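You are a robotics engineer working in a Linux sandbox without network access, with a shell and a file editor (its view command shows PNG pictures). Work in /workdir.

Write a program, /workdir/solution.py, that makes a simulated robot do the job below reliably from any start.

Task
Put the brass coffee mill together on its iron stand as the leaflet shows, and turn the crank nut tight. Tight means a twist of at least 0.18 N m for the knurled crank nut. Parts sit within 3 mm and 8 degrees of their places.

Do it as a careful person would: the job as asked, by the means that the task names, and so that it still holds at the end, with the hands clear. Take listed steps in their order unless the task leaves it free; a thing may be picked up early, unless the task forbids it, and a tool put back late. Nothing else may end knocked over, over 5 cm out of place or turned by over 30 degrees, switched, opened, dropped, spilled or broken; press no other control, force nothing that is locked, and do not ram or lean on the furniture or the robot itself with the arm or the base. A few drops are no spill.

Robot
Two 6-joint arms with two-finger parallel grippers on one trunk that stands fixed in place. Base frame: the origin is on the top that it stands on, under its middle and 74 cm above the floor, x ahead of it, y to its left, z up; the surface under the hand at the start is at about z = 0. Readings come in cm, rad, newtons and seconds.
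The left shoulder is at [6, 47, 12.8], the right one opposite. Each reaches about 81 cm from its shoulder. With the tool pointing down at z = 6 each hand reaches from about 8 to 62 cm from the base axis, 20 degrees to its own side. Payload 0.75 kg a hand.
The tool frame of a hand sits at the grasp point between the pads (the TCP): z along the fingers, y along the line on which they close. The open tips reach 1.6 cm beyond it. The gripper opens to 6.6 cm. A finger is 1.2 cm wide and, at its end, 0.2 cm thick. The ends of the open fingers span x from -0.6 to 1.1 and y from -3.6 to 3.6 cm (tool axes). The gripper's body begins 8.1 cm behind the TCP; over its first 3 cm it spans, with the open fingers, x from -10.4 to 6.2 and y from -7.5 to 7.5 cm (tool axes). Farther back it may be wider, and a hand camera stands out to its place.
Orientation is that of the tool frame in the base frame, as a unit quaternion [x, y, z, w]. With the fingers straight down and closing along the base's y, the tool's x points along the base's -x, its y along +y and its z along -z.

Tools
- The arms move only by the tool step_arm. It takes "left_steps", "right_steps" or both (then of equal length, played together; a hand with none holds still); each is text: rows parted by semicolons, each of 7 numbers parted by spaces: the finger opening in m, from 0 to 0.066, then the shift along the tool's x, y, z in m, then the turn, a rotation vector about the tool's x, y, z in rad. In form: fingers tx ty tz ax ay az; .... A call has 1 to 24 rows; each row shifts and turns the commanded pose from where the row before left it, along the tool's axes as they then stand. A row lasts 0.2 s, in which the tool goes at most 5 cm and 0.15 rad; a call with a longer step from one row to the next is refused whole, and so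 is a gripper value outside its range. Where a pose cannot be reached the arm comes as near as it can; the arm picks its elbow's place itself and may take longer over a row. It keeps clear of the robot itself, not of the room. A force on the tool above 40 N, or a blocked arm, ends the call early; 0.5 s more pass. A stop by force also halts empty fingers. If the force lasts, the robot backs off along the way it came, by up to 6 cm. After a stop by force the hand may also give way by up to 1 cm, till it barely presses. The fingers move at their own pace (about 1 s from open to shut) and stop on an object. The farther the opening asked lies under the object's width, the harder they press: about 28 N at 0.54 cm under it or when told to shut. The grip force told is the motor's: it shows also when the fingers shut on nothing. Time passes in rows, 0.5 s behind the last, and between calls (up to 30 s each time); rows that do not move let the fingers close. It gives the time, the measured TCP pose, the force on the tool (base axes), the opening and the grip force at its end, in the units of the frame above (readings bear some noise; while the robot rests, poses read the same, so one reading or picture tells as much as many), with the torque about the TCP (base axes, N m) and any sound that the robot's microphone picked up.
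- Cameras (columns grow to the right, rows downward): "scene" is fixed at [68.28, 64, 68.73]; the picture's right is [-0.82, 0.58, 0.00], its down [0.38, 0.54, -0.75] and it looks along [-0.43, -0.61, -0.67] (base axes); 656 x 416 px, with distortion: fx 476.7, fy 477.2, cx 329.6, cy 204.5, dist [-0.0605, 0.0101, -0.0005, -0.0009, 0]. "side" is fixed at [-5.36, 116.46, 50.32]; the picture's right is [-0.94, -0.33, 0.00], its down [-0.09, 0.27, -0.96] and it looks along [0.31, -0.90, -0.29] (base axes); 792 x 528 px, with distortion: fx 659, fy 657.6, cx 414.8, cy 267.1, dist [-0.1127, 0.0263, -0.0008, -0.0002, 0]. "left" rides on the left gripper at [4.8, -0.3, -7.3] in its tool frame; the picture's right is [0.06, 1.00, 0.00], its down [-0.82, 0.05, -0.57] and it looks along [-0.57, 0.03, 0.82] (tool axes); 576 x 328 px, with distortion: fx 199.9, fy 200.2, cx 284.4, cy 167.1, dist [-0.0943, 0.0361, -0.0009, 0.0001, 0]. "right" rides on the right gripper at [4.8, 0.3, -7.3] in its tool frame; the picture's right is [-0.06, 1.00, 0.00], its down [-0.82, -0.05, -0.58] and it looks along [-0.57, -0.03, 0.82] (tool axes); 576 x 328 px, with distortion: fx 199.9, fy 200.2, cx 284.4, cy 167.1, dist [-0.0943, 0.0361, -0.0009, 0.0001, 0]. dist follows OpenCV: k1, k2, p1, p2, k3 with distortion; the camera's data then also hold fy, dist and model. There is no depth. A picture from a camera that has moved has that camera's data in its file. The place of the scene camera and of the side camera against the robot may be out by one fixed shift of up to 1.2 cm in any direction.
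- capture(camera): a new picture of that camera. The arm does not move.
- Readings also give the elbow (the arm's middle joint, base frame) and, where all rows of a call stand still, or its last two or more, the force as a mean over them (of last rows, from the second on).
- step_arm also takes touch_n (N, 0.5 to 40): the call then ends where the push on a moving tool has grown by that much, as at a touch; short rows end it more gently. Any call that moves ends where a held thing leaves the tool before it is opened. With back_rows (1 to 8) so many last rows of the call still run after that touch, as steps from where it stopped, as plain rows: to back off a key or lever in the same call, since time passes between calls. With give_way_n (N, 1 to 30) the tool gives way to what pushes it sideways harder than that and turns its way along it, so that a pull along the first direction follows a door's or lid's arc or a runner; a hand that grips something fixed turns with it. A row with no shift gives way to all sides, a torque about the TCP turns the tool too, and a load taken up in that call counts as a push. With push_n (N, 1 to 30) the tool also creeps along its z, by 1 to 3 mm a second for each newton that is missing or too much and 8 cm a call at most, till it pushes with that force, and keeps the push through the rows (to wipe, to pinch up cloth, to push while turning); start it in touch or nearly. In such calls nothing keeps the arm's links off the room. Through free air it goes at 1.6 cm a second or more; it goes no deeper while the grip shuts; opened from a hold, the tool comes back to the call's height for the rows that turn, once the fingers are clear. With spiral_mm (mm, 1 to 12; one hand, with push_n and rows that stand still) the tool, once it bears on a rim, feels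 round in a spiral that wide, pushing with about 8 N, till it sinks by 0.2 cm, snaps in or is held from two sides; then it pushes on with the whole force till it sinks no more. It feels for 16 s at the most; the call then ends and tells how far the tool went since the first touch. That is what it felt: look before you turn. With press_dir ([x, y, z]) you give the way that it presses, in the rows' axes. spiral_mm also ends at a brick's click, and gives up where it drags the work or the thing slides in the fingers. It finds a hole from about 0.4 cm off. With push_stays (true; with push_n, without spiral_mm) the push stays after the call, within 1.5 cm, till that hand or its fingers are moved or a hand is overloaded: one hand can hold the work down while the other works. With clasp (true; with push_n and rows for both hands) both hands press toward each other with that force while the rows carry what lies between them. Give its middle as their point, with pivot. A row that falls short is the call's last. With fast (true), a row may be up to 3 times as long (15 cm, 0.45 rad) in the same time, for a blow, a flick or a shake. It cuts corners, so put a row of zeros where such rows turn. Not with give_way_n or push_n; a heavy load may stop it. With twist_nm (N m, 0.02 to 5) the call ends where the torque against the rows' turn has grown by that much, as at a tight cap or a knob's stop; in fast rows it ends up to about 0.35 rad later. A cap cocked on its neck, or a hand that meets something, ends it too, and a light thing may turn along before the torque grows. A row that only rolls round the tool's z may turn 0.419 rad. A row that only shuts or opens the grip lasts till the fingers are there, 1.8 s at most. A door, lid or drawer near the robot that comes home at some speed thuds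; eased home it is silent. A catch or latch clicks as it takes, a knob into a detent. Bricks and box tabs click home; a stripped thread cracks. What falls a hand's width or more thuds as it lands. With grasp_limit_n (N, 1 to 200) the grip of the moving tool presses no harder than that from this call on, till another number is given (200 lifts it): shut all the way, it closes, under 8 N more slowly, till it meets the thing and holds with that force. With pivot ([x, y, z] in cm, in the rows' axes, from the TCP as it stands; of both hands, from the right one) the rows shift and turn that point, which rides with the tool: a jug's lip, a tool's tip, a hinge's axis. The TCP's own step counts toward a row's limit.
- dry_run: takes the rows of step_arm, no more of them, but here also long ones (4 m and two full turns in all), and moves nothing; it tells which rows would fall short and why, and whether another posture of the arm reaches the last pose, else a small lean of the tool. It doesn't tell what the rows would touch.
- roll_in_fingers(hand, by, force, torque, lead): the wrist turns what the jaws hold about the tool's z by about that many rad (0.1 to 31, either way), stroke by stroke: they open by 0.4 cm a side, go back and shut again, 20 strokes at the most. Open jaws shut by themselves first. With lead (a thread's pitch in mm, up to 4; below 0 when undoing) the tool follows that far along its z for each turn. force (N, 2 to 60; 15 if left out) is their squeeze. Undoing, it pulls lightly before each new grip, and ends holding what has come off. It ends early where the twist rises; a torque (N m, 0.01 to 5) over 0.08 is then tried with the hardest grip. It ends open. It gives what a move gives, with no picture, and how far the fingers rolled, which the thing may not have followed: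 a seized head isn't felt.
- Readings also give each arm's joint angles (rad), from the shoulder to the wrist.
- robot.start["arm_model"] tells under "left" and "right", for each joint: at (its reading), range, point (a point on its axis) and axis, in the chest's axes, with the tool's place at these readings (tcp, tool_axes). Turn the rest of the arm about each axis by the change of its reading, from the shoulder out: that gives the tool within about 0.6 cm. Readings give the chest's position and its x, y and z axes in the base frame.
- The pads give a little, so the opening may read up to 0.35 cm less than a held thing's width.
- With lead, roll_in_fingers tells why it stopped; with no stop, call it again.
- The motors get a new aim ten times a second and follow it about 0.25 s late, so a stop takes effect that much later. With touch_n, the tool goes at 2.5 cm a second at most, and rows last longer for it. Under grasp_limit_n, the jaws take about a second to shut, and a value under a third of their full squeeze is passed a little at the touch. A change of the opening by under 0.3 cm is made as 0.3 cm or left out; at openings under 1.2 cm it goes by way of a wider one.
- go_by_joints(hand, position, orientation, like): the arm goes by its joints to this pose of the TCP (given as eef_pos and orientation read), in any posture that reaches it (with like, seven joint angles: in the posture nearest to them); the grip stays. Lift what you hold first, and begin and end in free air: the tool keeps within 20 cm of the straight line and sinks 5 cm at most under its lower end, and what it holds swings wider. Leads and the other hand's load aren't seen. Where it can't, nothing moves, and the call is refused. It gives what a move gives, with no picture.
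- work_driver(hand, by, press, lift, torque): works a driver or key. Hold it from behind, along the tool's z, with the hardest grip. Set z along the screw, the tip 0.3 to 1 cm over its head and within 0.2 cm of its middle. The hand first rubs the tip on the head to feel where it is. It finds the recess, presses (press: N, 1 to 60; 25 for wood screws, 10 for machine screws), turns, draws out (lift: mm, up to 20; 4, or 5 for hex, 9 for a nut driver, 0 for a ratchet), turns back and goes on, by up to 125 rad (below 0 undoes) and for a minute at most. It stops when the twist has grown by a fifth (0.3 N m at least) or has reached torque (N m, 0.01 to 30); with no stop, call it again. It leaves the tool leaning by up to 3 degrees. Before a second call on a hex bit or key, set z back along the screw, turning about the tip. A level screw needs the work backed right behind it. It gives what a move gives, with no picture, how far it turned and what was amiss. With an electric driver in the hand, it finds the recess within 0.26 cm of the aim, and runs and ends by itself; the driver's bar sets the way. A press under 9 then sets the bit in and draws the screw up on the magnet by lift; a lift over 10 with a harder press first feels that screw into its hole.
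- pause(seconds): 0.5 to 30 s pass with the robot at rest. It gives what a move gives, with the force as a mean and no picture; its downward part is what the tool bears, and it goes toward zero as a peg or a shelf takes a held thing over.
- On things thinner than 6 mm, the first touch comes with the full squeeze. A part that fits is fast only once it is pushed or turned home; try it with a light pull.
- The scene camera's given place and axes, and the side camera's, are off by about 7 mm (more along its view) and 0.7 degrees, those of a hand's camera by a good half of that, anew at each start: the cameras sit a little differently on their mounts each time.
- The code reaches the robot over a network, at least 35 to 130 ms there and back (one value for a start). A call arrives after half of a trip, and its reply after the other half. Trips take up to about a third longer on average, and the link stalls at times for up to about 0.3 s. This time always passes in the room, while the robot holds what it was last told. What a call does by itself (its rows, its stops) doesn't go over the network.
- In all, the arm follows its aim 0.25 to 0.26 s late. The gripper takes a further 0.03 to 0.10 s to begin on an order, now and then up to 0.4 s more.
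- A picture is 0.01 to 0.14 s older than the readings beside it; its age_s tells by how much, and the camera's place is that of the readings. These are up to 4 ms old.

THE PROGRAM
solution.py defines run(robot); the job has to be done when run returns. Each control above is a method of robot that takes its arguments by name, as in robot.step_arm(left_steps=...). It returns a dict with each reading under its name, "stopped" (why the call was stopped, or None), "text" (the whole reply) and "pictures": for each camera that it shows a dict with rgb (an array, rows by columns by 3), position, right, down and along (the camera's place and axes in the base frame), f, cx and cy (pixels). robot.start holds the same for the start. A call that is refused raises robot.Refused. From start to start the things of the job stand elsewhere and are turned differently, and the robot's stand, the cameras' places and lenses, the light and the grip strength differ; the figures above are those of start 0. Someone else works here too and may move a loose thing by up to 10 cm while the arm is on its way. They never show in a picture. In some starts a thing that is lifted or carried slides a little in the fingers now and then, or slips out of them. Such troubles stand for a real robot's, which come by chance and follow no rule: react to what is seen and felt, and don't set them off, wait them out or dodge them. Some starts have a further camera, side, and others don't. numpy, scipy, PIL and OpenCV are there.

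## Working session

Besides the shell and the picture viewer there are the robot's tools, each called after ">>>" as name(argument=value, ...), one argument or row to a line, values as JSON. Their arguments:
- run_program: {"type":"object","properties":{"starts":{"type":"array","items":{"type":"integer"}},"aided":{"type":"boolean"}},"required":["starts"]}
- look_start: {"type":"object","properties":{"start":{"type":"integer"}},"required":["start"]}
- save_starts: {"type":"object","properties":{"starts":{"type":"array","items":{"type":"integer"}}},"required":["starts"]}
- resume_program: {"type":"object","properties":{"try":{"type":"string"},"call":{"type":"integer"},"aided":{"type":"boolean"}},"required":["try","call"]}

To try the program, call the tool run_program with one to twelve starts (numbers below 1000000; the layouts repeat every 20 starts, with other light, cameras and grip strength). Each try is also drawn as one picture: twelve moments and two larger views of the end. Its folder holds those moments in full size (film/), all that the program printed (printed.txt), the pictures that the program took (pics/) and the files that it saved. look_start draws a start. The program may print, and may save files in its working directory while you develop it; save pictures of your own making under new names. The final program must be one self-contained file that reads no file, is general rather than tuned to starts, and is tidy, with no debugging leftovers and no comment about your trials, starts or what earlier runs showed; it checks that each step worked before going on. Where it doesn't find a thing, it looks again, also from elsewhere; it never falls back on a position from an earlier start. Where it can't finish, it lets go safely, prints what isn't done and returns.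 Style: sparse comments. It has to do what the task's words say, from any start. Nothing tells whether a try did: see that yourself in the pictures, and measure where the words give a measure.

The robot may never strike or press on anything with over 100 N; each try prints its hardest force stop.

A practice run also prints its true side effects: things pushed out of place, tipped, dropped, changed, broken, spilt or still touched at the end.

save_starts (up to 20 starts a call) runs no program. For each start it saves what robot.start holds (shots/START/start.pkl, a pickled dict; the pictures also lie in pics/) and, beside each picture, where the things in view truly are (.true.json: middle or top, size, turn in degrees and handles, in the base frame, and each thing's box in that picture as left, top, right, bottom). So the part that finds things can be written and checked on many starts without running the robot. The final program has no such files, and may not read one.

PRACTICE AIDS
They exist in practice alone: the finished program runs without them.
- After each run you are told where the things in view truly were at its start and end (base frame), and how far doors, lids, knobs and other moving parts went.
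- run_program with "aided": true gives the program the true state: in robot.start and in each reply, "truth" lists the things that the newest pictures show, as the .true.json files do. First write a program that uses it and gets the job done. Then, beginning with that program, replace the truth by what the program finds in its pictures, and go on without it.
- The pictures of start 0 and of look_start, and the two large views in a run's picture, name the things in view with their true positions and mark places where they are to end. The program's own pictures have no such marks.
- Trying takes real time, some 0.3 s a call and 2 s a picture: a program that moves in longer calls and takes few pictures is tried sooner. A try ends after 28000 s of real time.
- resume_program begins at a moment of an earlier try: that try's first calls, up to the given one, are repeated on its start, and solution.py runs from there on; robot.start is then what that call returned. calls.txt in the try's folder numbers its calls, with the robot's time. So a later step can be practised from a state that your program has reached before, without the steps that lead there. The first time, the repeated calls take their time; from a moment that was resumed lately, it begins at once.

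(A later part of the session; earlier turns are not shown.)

```bash
cd /workdir; cut -c1-220 runs/016_start3/printed.txt | head -150
```

```text
nut [29.85 -3.2  20.24] 0.6194818068044294 stand [29.95 -3.33  1.2 ] in tool [ 0.3  -0.04  1.74]
post [23.71  0.   20.86] [-1.35  0.07  1.79  0.67  0.69 -0.95]
0.15243366555478577
 TRUE nut [28.8, -2.9, 21.1] t0 y-95.0 | crank [32.3, -1.8, 20.0] t5 y16.0 | spindle [28.8, -2.9, 13.6] t0 y-73.0 | cover [28.8, -2.8, 17.5] t0 y-85.0 | barrel [28.8, -2.8, 12.7] t0 y-99.0
CHECKPOINT post 455
  0 -0.45 lag5 5 tq [-0.16, 0.13, 0.11] F [5.9, 9.9, 6.3] dA [-0.02 -0.04  0.02] w 2.32 dB [ 0.01 -0.1   0.2 ]
  0 -0.90 lag5 7 tq [0.03, -0.03, 0.09] F [3.7, 5.7, 2.2] dA [-0.05 -0.03  0.  ] w 2.32 dB [-0.01 -0.1   0.23]
  0 -1.35 lag5 7 tq [0.13, -0.12, 0.07] F [-0.3, -2.8, -2.2] dA [-0.05 -0.08  0.  ] w 2.32 dB [-0.02 -0.13  0.31]
  0 -1.50 lag5 5 tq [0.06, -0.05, 0.07] F [0.4, 1.4, -0.6] dA [-0.03 -0.07 -0.  ] w 2.32 dB [-0.02 -0.15  0.35]
 TRUE nut [28.8, -2.7, 21.1] t1 y179.0 | crank [30.6, -5.9, 20.0] t5 y-61.0 | spindle [28.8, -2.8, 13.6] t1 y-151.0 | cover [28.8, -2.8, 17.5] t0 y-85.0 | barrel [28.8, -2.8, 12.7] t0 y-99.0
  1 -0.15 lag5 8 tq [0.08, -0.04, 0.06] F [0.2, 0.0, -0.5] dA [-0.05  0.06 -0.15] w 2.36 dB [-0.1  -0.21  0.67]
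  1 -0.60 lag5 1 tq [0.1, -0.06, 0.06] F [1.2, -0.6, -0.5] dA [-0.11  0.06 -0.15] w 2.36 dB [-0.07 -0.22  0.7 ]
  1 -1.05 lag5 5 tq [-0.11, 0.07, 0.07] F [6.0, 9.1, 4.7] dA [-0.03  0.11 -0.12] w 2.36 dB [-0.08 -0.22  0.73]
  1 -1.50 lag5 4 tq [-0.15, 0.07, 0.11] F [6.7, 10.0, 5.3] dA [-0.05  0.12 -0.12] w 2.36 dB [-0.08 -0.23  0.74]
 TRUE nut [28.7, -2.5, 21.1] t1 y89.0 | crank [25.5, -4.2, 20.0] t5 y-153.0 | spindle [28.8, -2.7, 13.7] t1 y117.0 | cover [28.7, -2.6, 17.5] t1 y-85.0 | barrel [28.8, -2.7, 12.7] t1 y-99.0
  2 -0.15 lag5 2 tq [-0.06, -0.06, 0.06] F [-3.8, -5.9, 1.2] dA [-0.04 -0.17 -0.36] w 2.36 dB [-0.14 -0.25  0.86]
  2 -0.60 lag5 5 tq [0.09, 0.11, 0.08] F [-1.2, -2.2, 0.2] dA [-0.12 -0.11 -0.36] w 2.36 dB [-0.15 -0.26  0.85]
  2 -1.05 lag5 6 tq [-0.03, 0.04, 0.09] F [-0.2, 0.7, 0.3] dA [-0.16 -0.01 -0.39] w 2.36 dB [-0.15 -0.26  0.86]
  2 -1.50 lag5 -3 tq [0.08, 0.09, 0.07] F [4.2, 10.2, 7.2] dA [-0.1   0.07 -0.4 ] w 2.36 dB [-0.15 -0.25  0.87]
 TRUE nut [28.9, -2.7, 21.1] t1 y-2.0 | crank [25.3, -1.9, 19.9] t6 y166.0 | spindle [28.9, -2.8, 13.7] t1 y76.0 | cover [28.8, -2.7, 17.5] t0 y-85.0 | barrel [28.9, -2.7, 12.7] t0 y-99.0
  3 -0.15 lag5 4 tq [-0.22, -0.01, 0.07] F [3.0, 5.7, 9.5] dA [-0.08 -0.01 -0.18] w 2.36 dB [-0.12 -0.24  0.96]
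  3 -0.60 lag5 3 tq [0.05, 0.1, 0.12] F [0.6, 1.3, 5.4] dA [-0.09  0.02 -0.19] w 2.36 dB [-0.12 -0.23  0.96]
  3 -1.05 lag5 -4 tq [0.04, 0.06, 0.07] F [-0.3, 0.7, 4.9] dA [-0.09  0.11 -0.19] w 2.36 dB [-0.12 -0.23  0.97]
  3 -1.50 lag5 4 tq [-0.06, 0.11, 0.08] F [3.6, 7.4, 9.1] dA [-0.08  0.14 -0.21] w 2.36 dB [-0.11 -0.23  0.97]
 TRUE nut [28.9, -2.6, 21.1] t1 y-90.0 | crank [25.3, -1.8, 19.9] t7 y166.0 | spindle [28.9, -2.7, 13.7] t1 y76.0 | cover [28.8, -2.7, 17.5] t1 y-85.0 | barrel [28.9, -2.7, 12.7] t1 y-99.0
  4 -0.15 lag5 4 tq [-0.12, -0.17, 0.07] F [2.8, 3.8, -1.1] dA [-0.14  0.11  0.18] w 2.36 dB [-0.15 -0.22  0.99]
  4 -0.60 lag5 -4 tq [-0.27, -0.01, 0.12] F [6.5, 10.4, 3.8] dA [-0.16  0.11  0.2 ] w 2.36 dB [-0.15 -0.22  1.  ]
  4 -1.05 lag5 -5 tq [-0.09, 0.01, 0.1] F [5.0, 6.7, 0.0] dA [-0.13  0.07  0.21] w 2.36 dB [-0.15 -0.22  1.  ]
  4 -1.50 lag5 -2 tq [-0.27, -0.02, 0.08] F [7.1, 10.6, 2.9] dA [-0.09  0.17  0.19] w 2.36 dB [-0.14 -0.22  1.01]
 TRUE nut [28.5, -2.4, 21.1] t2 y178.0 | crank [25.0, -1.5, 19.9] t8 y164.0 | spindle [28.7, -2.6, 13.7] t2 y74.0 | cover [28.6, -2.5, 17.5] t2 y-85.0 | barrel [28.8, -2.6, 12.8] t2 y-99.0
  5 -0.15 lag5 -1 tq [0.03, -0.04, 0.06] F [1.4, 3.3, 0.0] dA [-0.09 -0.15 -0.03] w 2.36 dB [-0.15 -0.22  1.02]
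  5 -0.60 lag5 -3 tq [0.2, 0.07, 0.11] F [0.5, 1.6, 0.3] dA [-0.15 -0.09 -0.03] w 2.36 dB [-0.15 -0.22  1.03]
  5 -1.05 lag5 -7 tq [-0.03, -0.05, 0.07] F [5.9, 11.0, 3.3] dA [-0.13 -0.   -0.03] w 2.36 dB [-0.15 -0.21  1.03]
  5 -1.50 lag5 -1 tq [0.21, 0.02, 0.1] F [2.9, 8.2, 1.1] dA [-0.1   0.08 -0.04] w 2.36 dB [-0.14 -0.21  1.03]
 TRUE nut [28.9, -2.7, 21.0] t1 y89.0 | crank [25.3, -1.9, 20.0] t7 y165.0 | spindle [28.9, -2.8, 13.7] t1 y75.0 | cover [28.9, -2.8, 17.5] t0 y-85.0 | barrel [28.9, -2.8, 12.7] t0 y-99.0
  6 -0.15 lag5 -4 tq [0.01, -0.17, 0.07] F [-1.0, -4.3, 0.2] dA [-0.09  0.12 -0.31] w 2.36 dB [-0.15 -0.23  1.04]
  6 -0.60 lag5 -4 tq [0.12, 0.01, 0.1] F [-2.7, -5.8, 0.1] dA [-0.12  0.08 -0.3 ] w 2.32 dB [-0.15 -0.22  1.04]
  6 -1.05 lag5 -2 tq [-0.11, -0.07, 0.1] F [5.5, 7.3, 10.1] dA [-0.08  0.19 -0.34] w 2.32 dB [-0.15 -0.22  1.04]
  6 -1.50 lag5 -4 tq [-0.06, 0.04, 0.08] F [-0.1, -2.4, 3.4] dA [-0.14  0.16 -0.35] w 2.32 dB [-0.16 -0.22  1.03]
 TRUE nut [28.6, -2.5, 21.0] t2 y0.0 | crank [25.1, -1.6, 19.9] t8 y165.0 | spindle [28.8, -2.7, 13.7] t2 y74.0 | cover [28.7, -2.6, 17.5] t2 y-85.0 | barrel [28.8, -2.7, 12.8] t2 y-99.0
  7 -0.15 lag5 -7 tq [0.0, -0.03, 0.1] F [2.7, 5.1, 0.0] dA [-0.01 -0.07  0.12] w 2.36 dB [-0.17 -0.23  1.05]
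  7 -0.60 lag5 -4 tq [-0.02, -0.01, 0.07] F [3.1, 7.7, 1.7] dA [-0.09 -0.08  0.11] w 2.36 dB [-0.17 -0.22  1.05]
  7 -1.05 lag5 -7 tq [0.09, -0.08, 0.06] F [-0.8, -0.4, 0.1] dA [-0.15 -0.09  0.11] w 2.36 dB [-0.16 -0.22  1.05]
  7 -1.50 lag5 -5 tq [-0.05, 0.0, 0.06] F [5.6, 11.8, 4.3] dA [-0.13 -0.03  0.11] w 2.36 dB [-0.16 -0.22  1.05]
 TRUE nut [28.8, -2.8, 21.0] t1 y-91.0 | crank [25.3, -1.9, 19.9] t8 y165.0 | spindle [28.9, -2.8, 13.6] t1 y75.0 | cover [28.8, -2.8, 17.4] t0 y-85.0 | barrel [28.9, -2.8, 12.7] t0 y-99.0
  8 -0.15 lag5 -17 tq [0.1, -0.1, 0.08] F [-3.1, -6.6, 0.2] dA [-0.17 -0.02  0.12] w 2.36 dB [-0.17 -0.23  1.05]
  8 -0.60 lag5 -8 tq [-0.1, 0.08, 0.11] F [5.8, 8.1, 3.3] dA [-0.18  0.08  0.12] w 2.36 dB [-0.17 -0.22  1.05]
  8 -0.70 lag5 -13 tq [0.04, -0.01, 0.06] F [2.4, 1.7, -1.3] dA [-0.19  0.06  0.11] w 2.36 dB [-0.17 -0.22  1.05]
  8 -1.15 lag5 -9 tq [-0.17, 0.11, 0.1] F [6.2, 10.9, 3.7] dA [-0.2   0.16 -0.01] w 2.36 dB [-0.17 -0.22  1.05]
  8 -1.25 lag5 -9 tq [-0.21, 0.1, 0.14] F [6.5, 11.0, 4.7] dA [-0.21  0.16 -0.01] w 2.36 dB [-0.16 -0.22  1.06]
  8 -1.35 lag5 -7 tq [-0.13, 0.12, 0.11] F [5.3, 9.8, 3.6] dA [-0.18  0.14 -0.03] w 2.36 dB [-0.16 -0.22  1.06]
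  8 -1.45 lag5 -12 tq [-0.1, 0.08, 0.11] F [5.3, 7.4, 1.5] dA [-0.19  0.14 -0.03] w 2.36 dB [-0.16 -0.22  1.06]
  8 -1.50 lag5 -9 tq [-0.15, 0.14, 0.1] F [6.1, 11.4, 4.8] dA [-0.22  0.12 -0.03] w 2.36 dB [-0.16 -0.22  1.06]
 TRUE nut [28.7, -2.6, 21.0] t1 y179.0 | crank [25.1, -1.7, 19.9] t8 y164.0 | spindle [28.8, -2.7, 13.7] t1 y74.0 | cover [28.7, -2.7, 17.5] t1 y-85.0 | barrel [28.8, -2.7, 12.7] t1 y-99.0
  9 -0.15 lag5 -12 tq [0.12, 0.03, 0.09] F [-0.6, 0.3, 1.7] dA [-0.12 -0.18 -0.11] w 2.36 dB [-0.17 -0.23  1.06]
  9 -0.60 lag5 -14 tq [-0.09, 0.11, 0.09] F [-0.4, -0.4, 2.0] dA [-0.25 -0.15 -0.1 ] w 2.36 dB [-0.17 -0.22  1.06]
  9 -1.05 lag5 -15 tq [0.14, 0.0, 0.09] F [0.4, 3.2, 2.9] dA [-0.27 -0.02 -0.11] w 2.36 dB [-0.16 -0.22  1.06]
  9 -1.50 lag5 -10 tq [-0.01, 0.01, 0.09] F [4.3, 10.4, 7.7] dA [-0.26  0.07 -0.12] w 2.36 dB [-0.16 -0.22  1.06]
 TRUE nut [28.9, -2.8, 20.9] t0 y89.0 | crank [25.3, -1.9, 20.0] t8 y165.0 | spindle [28.9, -2.8, 13.6] t0 y75.0 | cover [28.8, -2.8, 17.4] t0 y-85.0 | barrel [28.9, -2.7, 12.7] t0 y-99.0
  10 -0.15 lag5 -11 tq [0.12, -0.17, 0.07] F [-5.1, -8.6, 0.6] dA [0.07 0.12 0.5 ] w 2.36 dB [-0.17 -0.23  1.06]
  10 -0.60 lag5 -12 tq [-0.19, -0.03, 0.07] F [-2.1, -4.0, 1.3] dA [0.17 0.17 0.51] w 2.36 dB [-0.17 -0.23  1.06]
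  10 -1.05 lag5 -15 tq [-0.3, 0.09, 0.13] F [3.9, 7.3, 9.7] dA [0.22 0.17 0.48] w 2.36 dB [-0.16 -0.22  1.06]
  10 -1.50 lag5 -14 tq [-0.41, 0.09, 0.1] F [3.6, 7.0, 9.8] dA [0.2  0.15 0.46] w 2.36 dB [-0.16 -0.22  1.06]
 TRUE nut [29.0, -2.5, 20.9] t1 y-1.0 | crank [25.4, -1.8, 20.0] t7 y167.0 | spindle [29.0, -2.6, 13.7] t1 y77.0 | cover [28.9, -2.6, 17.5] t1 y-85.0 | barrel [28.9, -2.6, 12.7] t1 y-99.0
  11 -0.15 lag5 11 tq [0.15, 0.05, 0.09] F [-5.2, -9.3, -0.6] dA [-0.13  0.   -0.14] w 2.36 dB [-0.18 -0.23  1.06]
  11 -0.60 lag5 15 tq [0.04, -0.14, 0.07] F [-1.9, -3.8, -0.1] dA [-0.19  0.04 -0.14] w 2.36 dB [-0.18 -0.23  1.06]
  11 -1.05 lag5 14 tq [0.08, -0.08, 0.07] F [-0.9, -3.3, 0.9] dA [-0.22  0.12 -0.12] w 2.36 dB [-0.17 -0.22  1.06]
  11 -1.50 lag5 10 tq [-0.04, 0.06, 0.13] F [3.7, 6.3, 6.7] dA [-0.22  0.2  -0.13] w 2.36 dB [-0.16 -0.22  1.07]
 TRUE nut [28.8, -2.6, 20.9] t1 y-91.0 | crank [25.2, -1.8, 19.9] t8 y165.0 | spindle [28.8, -2.7, 13.7] t1 y75.0 | cover [28.8, -2.7, 17.5] t1 y-85.0 | barrel [28.9, -2.7, 12.7] t1 y-99.0
  12 -0.15 lag5 11 tq [-0.1, -0.01, 0.08] F [-1.4, -3.9, 0.5] dA [0.04 0.19 0.6 ] w 2.36 dB [-0.18 -0.23  1.06]
  12 -0.60 lag5 9 tq [-0.06, -0.04, 0.11] F [-0.1, -0.8, 0.9] dA [0.05 0.19 0.6 ] w 2.36 dB [-0.17 -0.23  1.06]
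  12 -1.05 lag5 10 tq [-0.18, 0.0, 0.09] F [1.7, 2.2, 4.2] dA [0.09 0.24 0.59] w 2.36 dB [-0.17 -0.22  1.06]
  12 -1.50 lag5 9 tq [-0.02, -0.1, 0.11] F [-0.2, -4.2, 1.2] dA [0.08 0.2  0.58] w 2.36 dB [-0.17 -0.22  1.06]
 TRUE nut [28.9, -2.5, 20.8] t1 y179.0 | crank [25.3, -1.8, 20.0] t7 y167.0 | spindle [28.9, -2.6, 13.7] t1 y77.0 | cover [28.8, -2.6, 17.5] t1 y-85.0 | barrel [28.9, -2.6, 12.7] t1 y-98.0
  13 -0.15 lag5 10 tq [-0.16, 0.01, 0.05] F [-0.8, -2.0, 1.9] dA [-0.07 -0.03 -0.06] w 2.36 dB [-0.18 -0.23  1.06]
  13 -0.60 lag5 8 tq [0.2, -0.01, 0.1] F [-0.4, -3.5, 0.6] dA [-0.05  0.06 -0.08] w 2.36 dB [-0.18 -0.23  1.06]
  13 -1.05 lag5 9 tq [-0.13, -0.03, 0.08] F [5.3, 8.4, 9.3] dA [-0.05  0.11 -0.09] w 2.36 dB [-0.17 -0.22  1.06]
  13 -1.50 lag5 8 tq [0.08, 0.01, 0.1] F [1.1, 3.6, 5.0] dA [-0.01  0.18 -0.1 ] w 2.36 dB [-0.16 -0.22  1.06]
 TRUE nut [28.9, -2.5, 20.8] t1 y89.0 | crank [25.3, -1.8, 20.0] t7 y167.0 | spindle [28.9, -2.7, 13.7] t1 y76.0 | cover [28.8, -2.6, 17.5] t1 y-85.0 | barrel [28.9, -2.7, 12.7] t1 y-98.0
  14 -0.15 lag5 4 tq [0.11, 0.02, 0.05] F [-1.2, -2.4, 2.2] dA [-0.31 -0.2   0.12] w 2.36 dB [-0.17 -0.23  1.06]
  14 -0.60 lag5 0 tq [0.17, -0.01, 0.09] F [-5.1, -11.1, -1.8] dA [-0.49 -0.18  0.08] w 2.36 dB [-0.17 -0.22  1.06]
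  14 -1.05 lag5 8 tq [-0.04, 0.13, 0.1] F [1.7, 5.6, 6.9] dA [-0.5   0.06  0.1 ] w 2.36 dB [-0.17 -0.22  1.06]
  14 -1.50 lag5 3 tq [0.21, -0.11, 0.12] F [-0.4, 0.6, 1.9] dA [-0.52  0.1   0.07] w 2.36 dB [-0.17 -0.22  1.06]
 TRUE nut [28.8, -2.8, 20.8] t1 y-2.0 | crank [25.2, -1.9, 19.9] t8 y164.0 | spindle [28.9, -2.8, 13.6] t1 y74.0 | cover [28.8, -2.8, 17.4] t0 y-85.0 | barrel [28.9, -2.7, 12.7] t0 y-99.0
  15 -0.15 lag5 6 tq [-0.12, 0.08, 0.11] F [6.1, 11.0, 3.9] dA [ 0.09  0.18 -0.17] w 2.36 dB [-0.18 -0.23  1.06]
  15 -0.60 lag5 3 tq [-0.16, 0.11, 0.09] F [2.0, 3.9, -0.7] dA [ 0.09  0.1  -0.11] w 2.36 dB [-0.18 -0.23  1.06]
  15 -1.05 lag5 -0 tq [0.01, -0.03, 0.11] F [3.7, 5.2, 0.9] dA [ 0.14  0.12 -0.15] w 2.36 dB [-0.17 -0.23  1.06]
  15 -1.50 lag5 8 tq [-0.21, 0.1, 0.11] F [5.5, 10.1, 4.1] dA [ 0.14  0.08 -0.17] w 2.36 dB [-0.17 -0.22  1.06]
 TRUE nut [28.9, -2.5, 20.8] t1 y-91.0 | crank [25.3, -1.8, 19.9] t8 y166.0 | spindle [28.9, -2.7, 13.7] t1 y76.0 | cover [28.8, -2.6, 17.5] t1 y-85.0 | barrel [28.9, -2.7, 12.7] t1 y-98.0
  16 -0.15 lag5 8 tq [-0.04, 0.07, 0.09] F [0.1, 0.3, -3.1] dA [ 0.02 -0.02  0.45] w 2.36 dB [-0.18 -0.23  1.06]
  16 -0.60 lag5 3 tq [0.05, -0.04, 0.09] F [-0.1, 0.7, -2.4] dA [0.   0.01 0.58] w 2.36 dB [-0.18 -0.23  1.06]
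  16 -1.05 lag5 -0 tq [-0.07, 0.02, 0.16] F [4.3, 7.0, 2.1] dA [0.01 0.06 0.57] w 2.36 dB [-0.17 -0.23  1.06]
  16 -1.50 lag5 2 tq [-0.2, 0.03, 0.12] F [4.5, 9.4, 3.3] dA [0.1  0.08 0.25] w 2.36 dB [-0.17 -0.22  1.06]
 TRUE nut [29.0, -2.6, 20.7] t1 y178.0 | crank [25.4, -1.9, 20.0] t7 y167.0 | spindle [29.0, -2.7, 13.7] t1 y76.0 | cover [28.9, -2.7, 17.5] t0 y-85.0 | barrel [29.0, -2.7, 12.7] t0 y-98.0
  17 -0.15 lag5 2 tq [-0.09, 0.04, 0.11] F [1.7, 2.3, 2.9] dA [-0.02  0.14  0.28] w 2.47 dB [-0.18 -0.23  1.06]
  17 -0.60 lag5 -3 tq [0.03, -0.11, 0.08] F [-2.6, -6.9, -4.7] dA [-0.14  0.1   0.3 ] w 2.36 dB [-0.18 -0.23  1.06]
  17 -1.05 lag5 -1 tq [0.02, -0.13, 0.13] F [-0.9, -2.6, 0.6] dA [-0.14  0.13  0.29] w 2.36 dB [-0.16 -0.23  1.07]
  17 -1.50 lag5 3 tq [-0.22, 0.0, 0.11] F [5.0, 9.5, 7.8] dA [-0.11  0.21  0.28] w 2.36 dB [-0.15 -0.22  1.07]
 TRUE nut [28.8, -2.5, 20.7] t1 y89.0 | crank [25.2, -1.7, 19.9] t8 y166.0 | spindle [28.8, -2.6, 13.7] t1 y76.0 | cover [28.8, -2.6, 17.5] t1 y-85.0 | barrel [28.9, -2.6, 12.7] t1 y-99.0
  18 -0.15 lag5 -3 tq [0.16, 0.01, 0.07] F [-3.9, -9.7, 1.3] dA [-0.16 -0.12 -0.56] w 2.36 dB [-0.17 -0.23  1.06]
  18 -0.60 lag5 -6 tq [0.1, 0.0, 0.12] F [-1.5, -1.4, 2.6] dA [-0.18  0.07 -0.57] w 2.36 dB [-0.15 -0.22  1.07]
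  18 -1.05 lag5 -4 tq [-0.15, -0.03, 0.07] F [2.2, 4.4, 5.3] dA [-0.26  0.01 -0.59] w 2.36 dB [-0.14 -0.22  1.07]
  18 -1.50 lag5 -4 tq [0.17, -0.06, 0.11] F [-1.5, -2.9, 0.8] dA [-0.24  0.11 -0.6 ] w 2.36 dB [-0.14 -0.21  1.07]
 TRUE nut [28.7, -2.6, 20.7] t1 y-1.0 | crank [25.2, -1.7, 19.9] t8 y164.0 | spindle [28.8, -2.7, 13.7] t1 y74.0 | cover [28.7, -2.7, 17.5] t1 y-85.0 | barrel [28.8, -2.7, 12.7] t1 y-99.0
  19 -0.15 lag5 -7 tq [-0.17, 0.09, 0.1] F [5.2, 9.4, 2.9] dA [-0.05  0.04  0.23] w 2.36 dB [-0.16 -0.22  1.06]
  19 -0.60 lag5 -4 tq [0.04, -0.06, 0.07] F [-1.6, -2.6, 0.3] dA [-0.21  0.02  0.24] w 2.36 dB [-0.16 -0.22  1.06]
  19 -1.05 lag5 -5 tq [-0.04, 0.03, 0.09] F [5.3, 8.4, 0.4] dA [-0.2   0.12  0.23] w 2.36 dB [-0.15 -0.22  1.06]
  19 -1.50 lag5 -5 tq [0.18, -0.05, 0.1] F [-0.8, -2.4, -0.4] dA [-0.26  0.07  0.23] w 2.36 dB [-0.15 -0.22  1.06]
 TRUE nut [28.7, -2.6, 20.7] t1 y-91.0 | crank [25.1, -1.7, 19.9] t8 y163.0 | spindle [28.8, -2.8, 13.7] t1 y72.0 | cover [28.7, -2.7, 17.5] t1 y-85.0 | barrel [28.8, -2.7, 12.7] t1 y-99.0
  20 -0.15 lag5 -6 tq [-0.02, 0.03, 0.1] F [-1.2, -6.2, 0.3] dA [-0.12  0.15  0.14] w 2.36 dB [-0.16 -0.22  1.06]
  20 -0.60 lag5 -9 tq [-0.07, -0.08, 0.15] F [-2.6, -7.2, 0.2] dA [-0.12  0.19  0.13] w 2.36 dB [-0.16 -0.22  1.07]
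  20 -1.05 lag5 -10 tq [-0.21, 0.04, 0.14] F [3.7, 3.7, 6.3] dA [-0.08  0.3   0.14] w 2.36 dB [-0.16 -0.22  1.07]
  20 -1.50 lag5 -7 tq [-0.22, 0.06, 0.11] F [2.7, 3.6, 5.6] dA [-0.09  0.31  0.13] w 2.36 dB [-0.15 -0.22  1.08]
 TRUE nut [28.8, -2.4, 20.7] t2 y-180.0 | crank [25.2, -1.6, 19.9] t7 y166.0 | spindle [28.8, -2.6, 13.7] t2 y75.0 | cover [28.7, -2.5, 17.5] t2 y-85.0 | barrel [28.8, -2.6, 12.8] t2 y-98.0
  21 -0.15 lag5 -13 tq [-0.11, -0.05, 0.12] F [0.7, -0.4, -0.2] dA [-0.06 -0.11 -0.19] w 2.36 dB [-0.16 -0.23  1.07]
  21 -0.60 lag5 -10 tq [0.04, -0.04, 0.11] F [-0.8, -2.6, -0.6] dA [-0.12 -0.16 -0.18] w 2.36 dB [-0.16 -0.22  1.07]
  21 -1.05 lag5 -15 tq [0.0, 0.12, 0.11] F [4.6, 9.7, 5.2] dA [-0.12 -0.09 -0.19] w 2.36 dB [-0.16 -0.22  1.08]
  21 -1.50 lag5 -9 tq [0.0, 0.16, 0.09] F [5.2, 10.5, 6.5] dA [-0.09 -0.05 -0.19] w 2.36 dB [-0.15 -0.22  1.08]
 TRUE nut [28.8, -2.8, 20.6] t1 y90.0 | crank [25.2, -1.9, 19.9] t6 y165.0 | spindle [28.9, -2.8, 13.6] t1 y73.0 | cover [28.8, -2.8, 17.4] t0 y-85.0 | barrel [28.9, -2.8, 12.7] t0 y-98.0
  22 -0.15 lag5 -8 tq [-0.15, 0.08, 0.09] F [1.3, 1.0, 2.8] dA [-0.19 -0.04 -0.51] w 2.36 dB [-0.15 -0.23  1.09]
  22 -0.60 lag5 -9 tq [-0.22, 0.0, 0.07] F [4.5, 6.9, 7.9] dA [-0.24  0.08 -0.52] w 2.36 dB [-0.15 -0.22  1.09]
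  22 -1.05 lag5 -11 tq [0.14, 0.02, 0.12] F [3.7, 6.4, 5.2] dA [-0.29  0.16 -0.53] w 2.36 dB [-0.16 -0.24  1.11]
  22 -1.50 lag5 -8 tq [0.01, -0.04, 0.12] F [5.2, 8.7, 7.0] dA [-0.32  0.18 -0.55] w 2.36 dB [-0.16 -0.24  1.11]
 TRUE nut [28.7, -2.6, 20.6] t1 y-1.0 | crank [25.2, -1.8, 20.0] t5 y166.0 | spindle [28.8, -2.7, 13.7] t1 y73.0 | cover [28.7, -2.7, 17.5] t1 y-85.0 | barrel [28.8, -2.7, 12.7] t1 y-98.0
  23 -0.15 lag5 -16 tq [0.19, -0.08, 0.11] F [-3.6, -5.5, -3.1] dA [-0.01  0.01  0.17] w 2.36 dB [-0.17 -0.25  1.09]
  23 -0.60 lag5 -15 tq [-0.14, 0.08, 0.12] F [2.9, 7.3, 0.2] dA [0.04 0.03 0.21] w 2.36 dB [-0.17 -0.25  1.1 ]
  23 -1.05 lag5 -18 tq [-0.13, 0.08, 0.12] F [5.4, 10.4, 4.8] dA [0.09 0.05 0.11] w 2.36 dB [-0.17 -0.24  1.1 ]
  23 -1.50 lag5 -21 tq [-0.03, -0.02, 0.15] F [4.2, 9.2, -0.4] dA [0.07 0.03 0.13] w 2.36 dB [-0.16 -0.24  1.1 ]
 TRUE nut [28.9, -2.6, 20.6] t1 y-90.0 | crank [25.3, -1.9, 20.1] t3 y168.0 | spindle [28.9, -2.7, 13.7] t1 y73.0 | cover [28.8, -2.7, 17.5] t0 y-84.0 | barrel [28.9, -2.7, 12.7] t0 y-98.0
CHECKPOINT tight 783
 TRUE nut [28.8, -2.7, 20.6] t1 y-90.0 | crank [25.3, -2.0, 20.1] t3 y167.0 | spindle [28.9, -2.8, 13.6] t1 y73.0 | cover [28.8, -2.8, 17.4] t0 y-84.0 | barrel [28.9, -2.7, 12.7] t0 y-98.0
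 TRUE nut [28.8, -2.7, 20.6] t1 y-90.0 | crank [25.3, -2.0, 20.1] t3 y167.0 | spindle [28.9, -2.8, 13.6] t1 y73.0 | cover [28.8, -2.8, 17.4] t0 y-84.0 | barrel [28.9, -2.7, 12.7] t0 y-98.0
```

```bash
cd /workdir && ls && ls src dev runs && wc -l src/*.py dev/*.py && cat mk.sh
```

```text
__pycache__
dev
mk.sh
pics
runs
shots
solution.py
src
start0
dev:
ba.py
ba2.py
cal1.py
cal2.py
det1.py
det2.py
det3.py
det4.py
det5.py
det_a.pkl
det_b.pkl
devlib.py
env.py
exp1.py
exp2.py
exp3.py
exp4.py
exp5.py
fv.pkl
items.pkl
items.py
kin0.py
layouts.pkl
lib0.py
lib1.py
obs5.pkl
ovs.py
plot.py
prof.py
sheet.py
sight_0.pkl
sight_10.pkl
sight_11.pkl
sight_14.pkl
sight_15.pkl
sight_16.pkl
sight_19.pkl
sight_2.pkl
sight_3.pkl
sight_4.pkl
sight_6.pkl
sight_8.pkl
t1.py
t2.py
t3.py
t4.py
t5.py
t6.py
t7.py
vis0.py
z1.py
z2.py

runs:
002_start10
003_start1
004_start11
005_start7
006_start12
007_start12
007_start6
008_start3
009_start3
010_start3
011_start3
012_start0
012_start10
012_start11
012_start14
012_start15
012_start16
012_start19
012_start2
012_start3
012_start4
012_start6
012_start8
013_start3
014_start3
014_start6
015_start3
016_start3

src:
a_geom.py
b_shapes.py
b_sizes.py
c_vision.py
c_wdetect.py
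d_arm.py
e_map.py
    92 src/a_geom.py
   102 src/b_shapes.py
    28 src/b_sizes.py
   146 src/c_vision.py
   133 src/c_wdetect.py
   166 src/d_arm.py
   107 src/e_map.py
    75 dev/ba.py
    19 dev/ba2.py
    35 dev/cal1.py
    24 dev/cal2.py
     9 dev/det1.py
    13 dev/det2.py
    20 dev/det3.py
    10 dev/det4.py
    14 dev/det5.py
    43 dev/devlib.py
    18 dev/env.py
   103 dev/exp1.py
   152 dev/exp2.py
    14 dev/exp3.py
    18 dev/exp4.py
    41 dev/exp5.py
    20 dev/items.py
    14 dev/kin0.py
    38 dev/lib0.py
    49 dev/lib1.py
     8 dev/ovs.py
    14 dev/plot.py
    13 dev/prof.py
     7 dev/sheet.py
    22 dev/t1.py
    25 dev/t2.py
    37 dev/t3.py
    37 dev/t4.py
    10 dev/t5.py
    64 dev/t6.py
    15 dev/t7.py
   161 dev/vis0.py
     7 dev/z1.py
     6 dev/z2.py
  1929 total
#!/bin/bash
# usage: mk.sh extra files...
cd /workdir; cat src/*.py "$@" > solution.py; python3 -m py_compile solution.py
```

```bash
cd /workdir && cat src/a_geom.py src/b_shapes.py src/b_sizes.py
```

```text
"""Assembles the brass coffee mill on its stand and tightens the crank nut. Lengths are in cm."""
import itertools

import cv2
import numpy as np
from scipy.optimize import linear_sum_assignment
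from scipy.spatial.transform import Rotation

rng = np.random.default_rng(0)
UP = np.array([0.0, 0.0, 1.0])
DEG = np.pi / 180


class Trouble(Exception):
    """A step did not work out."""


# ---------------------------------------------------------------- geometry

def unit(v):
    return v / (np.linalg.norm(v, axis=-1, keepdims=True) + 1e-12)


def norm(v):
    return float(np.linalg.norm(v))


def wrap(a, period=2 * np.pi):
    return (a + period / 2) % period - period / 2


def rot(v):
    return cv2.Rodrigues(np.array(v, float))[0]


def rotvec(R):
    return Rotation.from_matrix(R).as_rotvec()


def rot_y(a):
    c, s = np.cos(a), np.sin(a)
    return np.array([[c, 0, s], [0, 1, 0], [-s, 0, c]])


def rot_z(a):
    c, s = np.cos(a), np.sin(a)
    return np.array([[c, -s, 0], [s, c, 0], [0, 0, 1]])


def pose(p=(0, 0, 0), R=np.eye(3)):
    T = np.eye(4)
    T[:3, :3], T[:3, 3] = R, p
    return T


def inv(T):
    return pose(-T[:3, :3].T @ T[:3, 3], T[:3, :3].T)


def apply(T, P):
    return np.asarray(P, float) @ T[:3, :3].T + T[:3, 3]


def raised(T, dz):
    return pose((0, 0, dz)) @ T


def nudged(T, d):
    """T shifted by d[:3] and turned about its own origin by d[3:]."""
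    return pose(T[:3, 3] + d[:3], rot(d[3:]) @ T[:3, :3])


def swing(a, b):
    """The shortest rotation that takes direction a to direction b."""
    k = np.cross(a, b)
    return rot(unit(k) * np.arctan2(norm(k), np.dot(a, b)))


def tilt(T):
    return float(np.arccos(np.clip(T[2, 2], -1, 1)))


def heading(T):
    R = swing(T[:3, 2], UP) @ T[:3, :3]
    return float(np.arctan2(R[1, 0], R[0, 0]))


def attitude(yaw, lean):
    """Tool axes with the fingers down, leaning out towards yaw, and closing on a level line."""
    return rot_z(yaw) @ rot_y(np.pi - lean)


# ---------------------------------------------------------------- shapes

class Lathe:
    """A solid of revolution about an upright axis; outline is (radius, height), anticlockwise."""

    def __init__(self, outline, at=(0, 0, 0), brass=True):
        self.outline, self.at, self.brass = outline, np.array(at, float), brass
        self.a = np.array(outline, float)
        self.e = np.roll(self.a, -1, 0) - self.a
        self.n = unit(self.e[:, ::-1] * [1, -1])

    def moved(self, dz):
        return Lathe(self.outline, self.at + dz * UP, self.brass)

    def hits(self, eye, D):
        """For each ray eye + t D and each face, the least t at which they meet."""
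        c, a, e, n = eye - self.at, self.a, self.e, self.n
        w = (n * a).sum(1)
        u0, u1, k = w - n[:, 1] * c[2], -n[:, 1] * D[:, 2:], n[:, 0] ** 2
        A = k * (D[:, :2] ** 2).sum(1)[:, None] - u1 * u1
        B = k * (D[:, :2] @ c[:2])[:, None] - u0 * u1
        disc = B * B - A * (k * (c[:2] @ c[:2]) - u0 * u0)
        out = np.full(A.shape, np.inf)
        with np.errstate(all='ignore'):
            for sign in (1, -1):
                t = (sign * np.sqrt(np.maximum(disc, 0)) - B) / A
                r, z = np.hypot(c[0] + t * D[:, :1], c[1] + t * D[:, 1:2]), c[2] + t * D[:, 2:]
                f = ((r - a[:, 0]) * e[:, 0] + (z - a[:, 1]) * e[:, 1]) / (e * e).sum(1)
                on = (f >= 0) & (f <= 1) & (t > 0) & (np.abs(r * n[:, 0] + z * n[:, 1] - w) < 1e-3)
                out = np.where(on & (t < out), t, out)
        return out

    def lines(self, eye, density):
        """Points on outlines and creases as seen from the eye, their tangents, and which are outlines."""
        c = eye - self.at
        far, towards = np.hypot(c[0], c[1]) + 1e-9, np.arctan2(c[1], c[0])
        for (r, z), e, n1, n2 in zip(self.a, self.e, np.roll(self.n, 1, 0), self.n):
            step = np.hypot(far, c[2] - z) / density
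            if r > 0:
                phi = np.linspace(0, 2 * np.pi, max(12, int(2 * np.pi * r / step)), endpoint=False)
                f1, f2 = (n[0] * (far * np.cos(phi) - r) + n[1] * (c[2] - z) > 0 for n in (n1, n2))
                outline = (f1 != f2) & (n1[0] * n2[1] > n1[1] * n2[0])
                keep = outline | (f1 & f2 & (n1 @ n2 < 0.6))
                cos, sin = np.cos(phi[keep] + towards), np.sin(phi[keep] + towards)
                yield np.c_[r * cos, r * sin, z + 0 * cos] + self.at, np.c_[-sin, cos, 0 * cos], outline[keep]
            if n2[0] > 0.02 and abs(r - n2[1] * (c[2] - z) / n2[0]) < far:
                half = np.arccos((r - n2[1] * (c[2] - z) / n2[0]) / far)
                count = max(1, round(norm(e) / step))
                f = (np.arange(count) + 0.5) / count
                for phi in (towards + half, towards - half):
                    out = np.array([np.cos(phi), np.sin(phi)])
                    yield (np.c_[np.outer(r + f * e[0], out), z + f * e[1]] + self.at,
                           np.tile(unit(np.r_[e[0] * out, e[1]]), (count, 1)), np.ones(count, bool))


class Box:
    def __init__(self, low, high, brass=True):
        self.low, self.high, self.brass = np.array(low, float), np.array(high, float), brass

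    def moved(self, dz):
        return Box(self.low + dz * UP, self.high + dz * UP, self.brass)

    def hits(self, eye, D):
        a, b = (self.low - eye) / (D + 1e-12), (self.high - eye) / (D + 1e-12)
        near, far = np.minimum(a, b).max(1), np.maximum(a, b).min(1)
        return np.where((near < far)[:, None], np.c_[near, far], np.inf)

    def lines(self, eye, density):
        ends = np.array([self.low, self.high])
        facing = np.array([eye < self.low, eye > self.high])
        for axis, s1, s2 in itertools.product(range(3), (0, 1), (0, 1)):
            i, j = (axis + 1) % 3, (axis + 2) % 3
            if facing[s1, i] or facing[s2, j]:
                count = max(1, round(np.ptp(ends[:, axis]) * density / norm(eye - ends.mean(0))))
                P = np.zeros((count, 3))
                P[:, i], P[:, j] = ends[s1, i], ends[s2, j]
                P[:, axis] = np.linspace(*ends[:, axis], 2 * count + 1)[1::2]
                yield P, np.tile(np.eye(3)[axis], (count, 1)), np.full(count, facing[s1, i] != facing[s2, j])


class Shape:
    def __init__(self, *solids):
        self.solids = solids

    def hits(self, eye, P):
        return np.hstack([solid.hits(eye, P - eye) for solid in self.solids])

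    def first_hit(self, eye, P):
        """How far along the way from the eye to each point the shape is first met."""
        return self.hits(eye, P).min(1)

    def edges(self, eye, density):
        """Visible edge points, their tangents and weights, and which of them bound brass."""
        lines = [(*line, np.full(len(line[0]), solid.brass)) for solid in self.solids
                 for line in solid.lines(eye, density)]
        P, tangent, outline, brass = (np.concatenate(column) for column in zip(*lines))
        gap = (self.hits(eye, P) - 1) * np.linalg.norm(P - eye, axis=1)[:, None]
        visible = gap.min(1) > -0.12
        outer = outline & ~((gap > 0.25) & np.isfinite(gap)).any(1)
        return P[visible], tangent[visible], (0.4 + 0.3 * outline + 0.3 * outer)[visible], (brass & outer)[visible]


# Each part's origin is the middle of its foot; the crank's is that of its hub, with its bar along x.
SHAPES = {
    'stand': Shape(Lathe([(0, 0), (5.5, 0), (5.5, 1.1), (5.2, 1.4), (3.5, 1.4), (3.2, 3.6), (2.8, 3.6), (2.65, 3.3),
                          (2.65, 1.4), (0, 1.4)], brass=False)),
    'cup': Shape(Lathe([(0, 0), (2.45, 0), (2.55, 0.1), (2.55, 4.8), (2.34, 4.8), (2.34, 0.3), (0, 0.3)])),
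    'housing': Shape(Lathe([(1.95, 0), (2.08, 0), (2.25, 0.3), (2.25, 0.8), (2.55, 0.8), (2.55, 2.6), (2.3, 2.6),
                            (2.3, 1.6), (1.95, 1)]),
                     Lathe([(0.55, 0), (1.2, 0), (1.2, 1.2), (0.65, 1.2), (0.55, 0.95)])),
    'spindle': Shape(Lathe([(0, 0), (0.45, 0), (0.45, 1), (1.4, 1), (1.4, 1.2), (0.7, 3.07), (0.5, 3.07), (0.5, 12),
                            (0.39, 12), (0.39, 12.85), (0.29, 12.85), (0.29, 13.7), (0, 13.7)], brass=False)),
    'ring': Shape(Lathe([(1.5, 0), (2.12, 0), (2.2, 0.1), (2.2, 2.23), (2.1, 2.4), (1.7, 2.4)], brass=False)),
    'barrel': Shape(Lathe([(2.31, 0), (2.55, 0), (2.55, 7), (2.31, 7)])),
    'bearing': Shape(Lathe([(1.9, 0), (2.1, 0), (2.25, 0.3), (2.25, 0.6), (2.55, 0.6), (2.55, 1), (1.9, 1)]),
                     Lathe([(0.53, 0), (0.9, 0), (0.9, 2.6), (0.78, 2.8), (0.53, 2.8)])),
    'cover': Shape(Lathe([(1, 0), (2.55, 0), (2.55, 0.8), (2.39, 1.15), (1.98, 1.45), (1.15, 1.7), (0.95, 1.7)])),
    'crank': Shape(Lathe([(0, 0), (1.06, 0), (1.06, 0.95), (0, 0.95)]), Box((0.9, -0.57, 0), (7.75, 0.57, 0.32)),
                   Box((-0.36, -0.36, 0.94), (0.36, 0.36, 0.96), brass=False),
                   Lathe([(0, 0.32), (0.64, 0.32), (0.98, 0.9), (0.98, 2.65), (0.6, 3.3), (0, 3.3)], (7.27, 0, 0))),
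    'nut': Shape(Lathe([(0, 0), (0.9, 0), (0.9, 0.22), (1.3, 0.22), (1.3, 1.25), (0.9, 1.55), (0.45, 1.75), (0, 1.8)])),
}
SIZE = {'stand': (5.5, 3.6), 'cup': (2.55, 4.8), 'housing': (2.55, 2.6), 'spindle': (1.4, 13.7), 'ring': (2.2, 2.4),
        'barrel': (2.55, 7.0), 'bearing': (2.55, 2.8), 'cover': (2.55, 1.7), 'crank': (1.06, 3.3), 'nut': (1.3, 1.8)}

# A finger's outline as its camera sees it, in the tool frame with the jaws shut, and the rest of what it hides.
FINGER = np.array([(1.88, 2.57, -3.76), (0.86, 0.04, 1.63), (-0.11, -0.01, 1.5), (-2.6, 0.7, -5.07)])
FINGER_SHADE = np.array([(2.6, 4.5, -4.6), (-3.2, 1.0, -6.5), (-1.0, 6.0, -6.5)])
```

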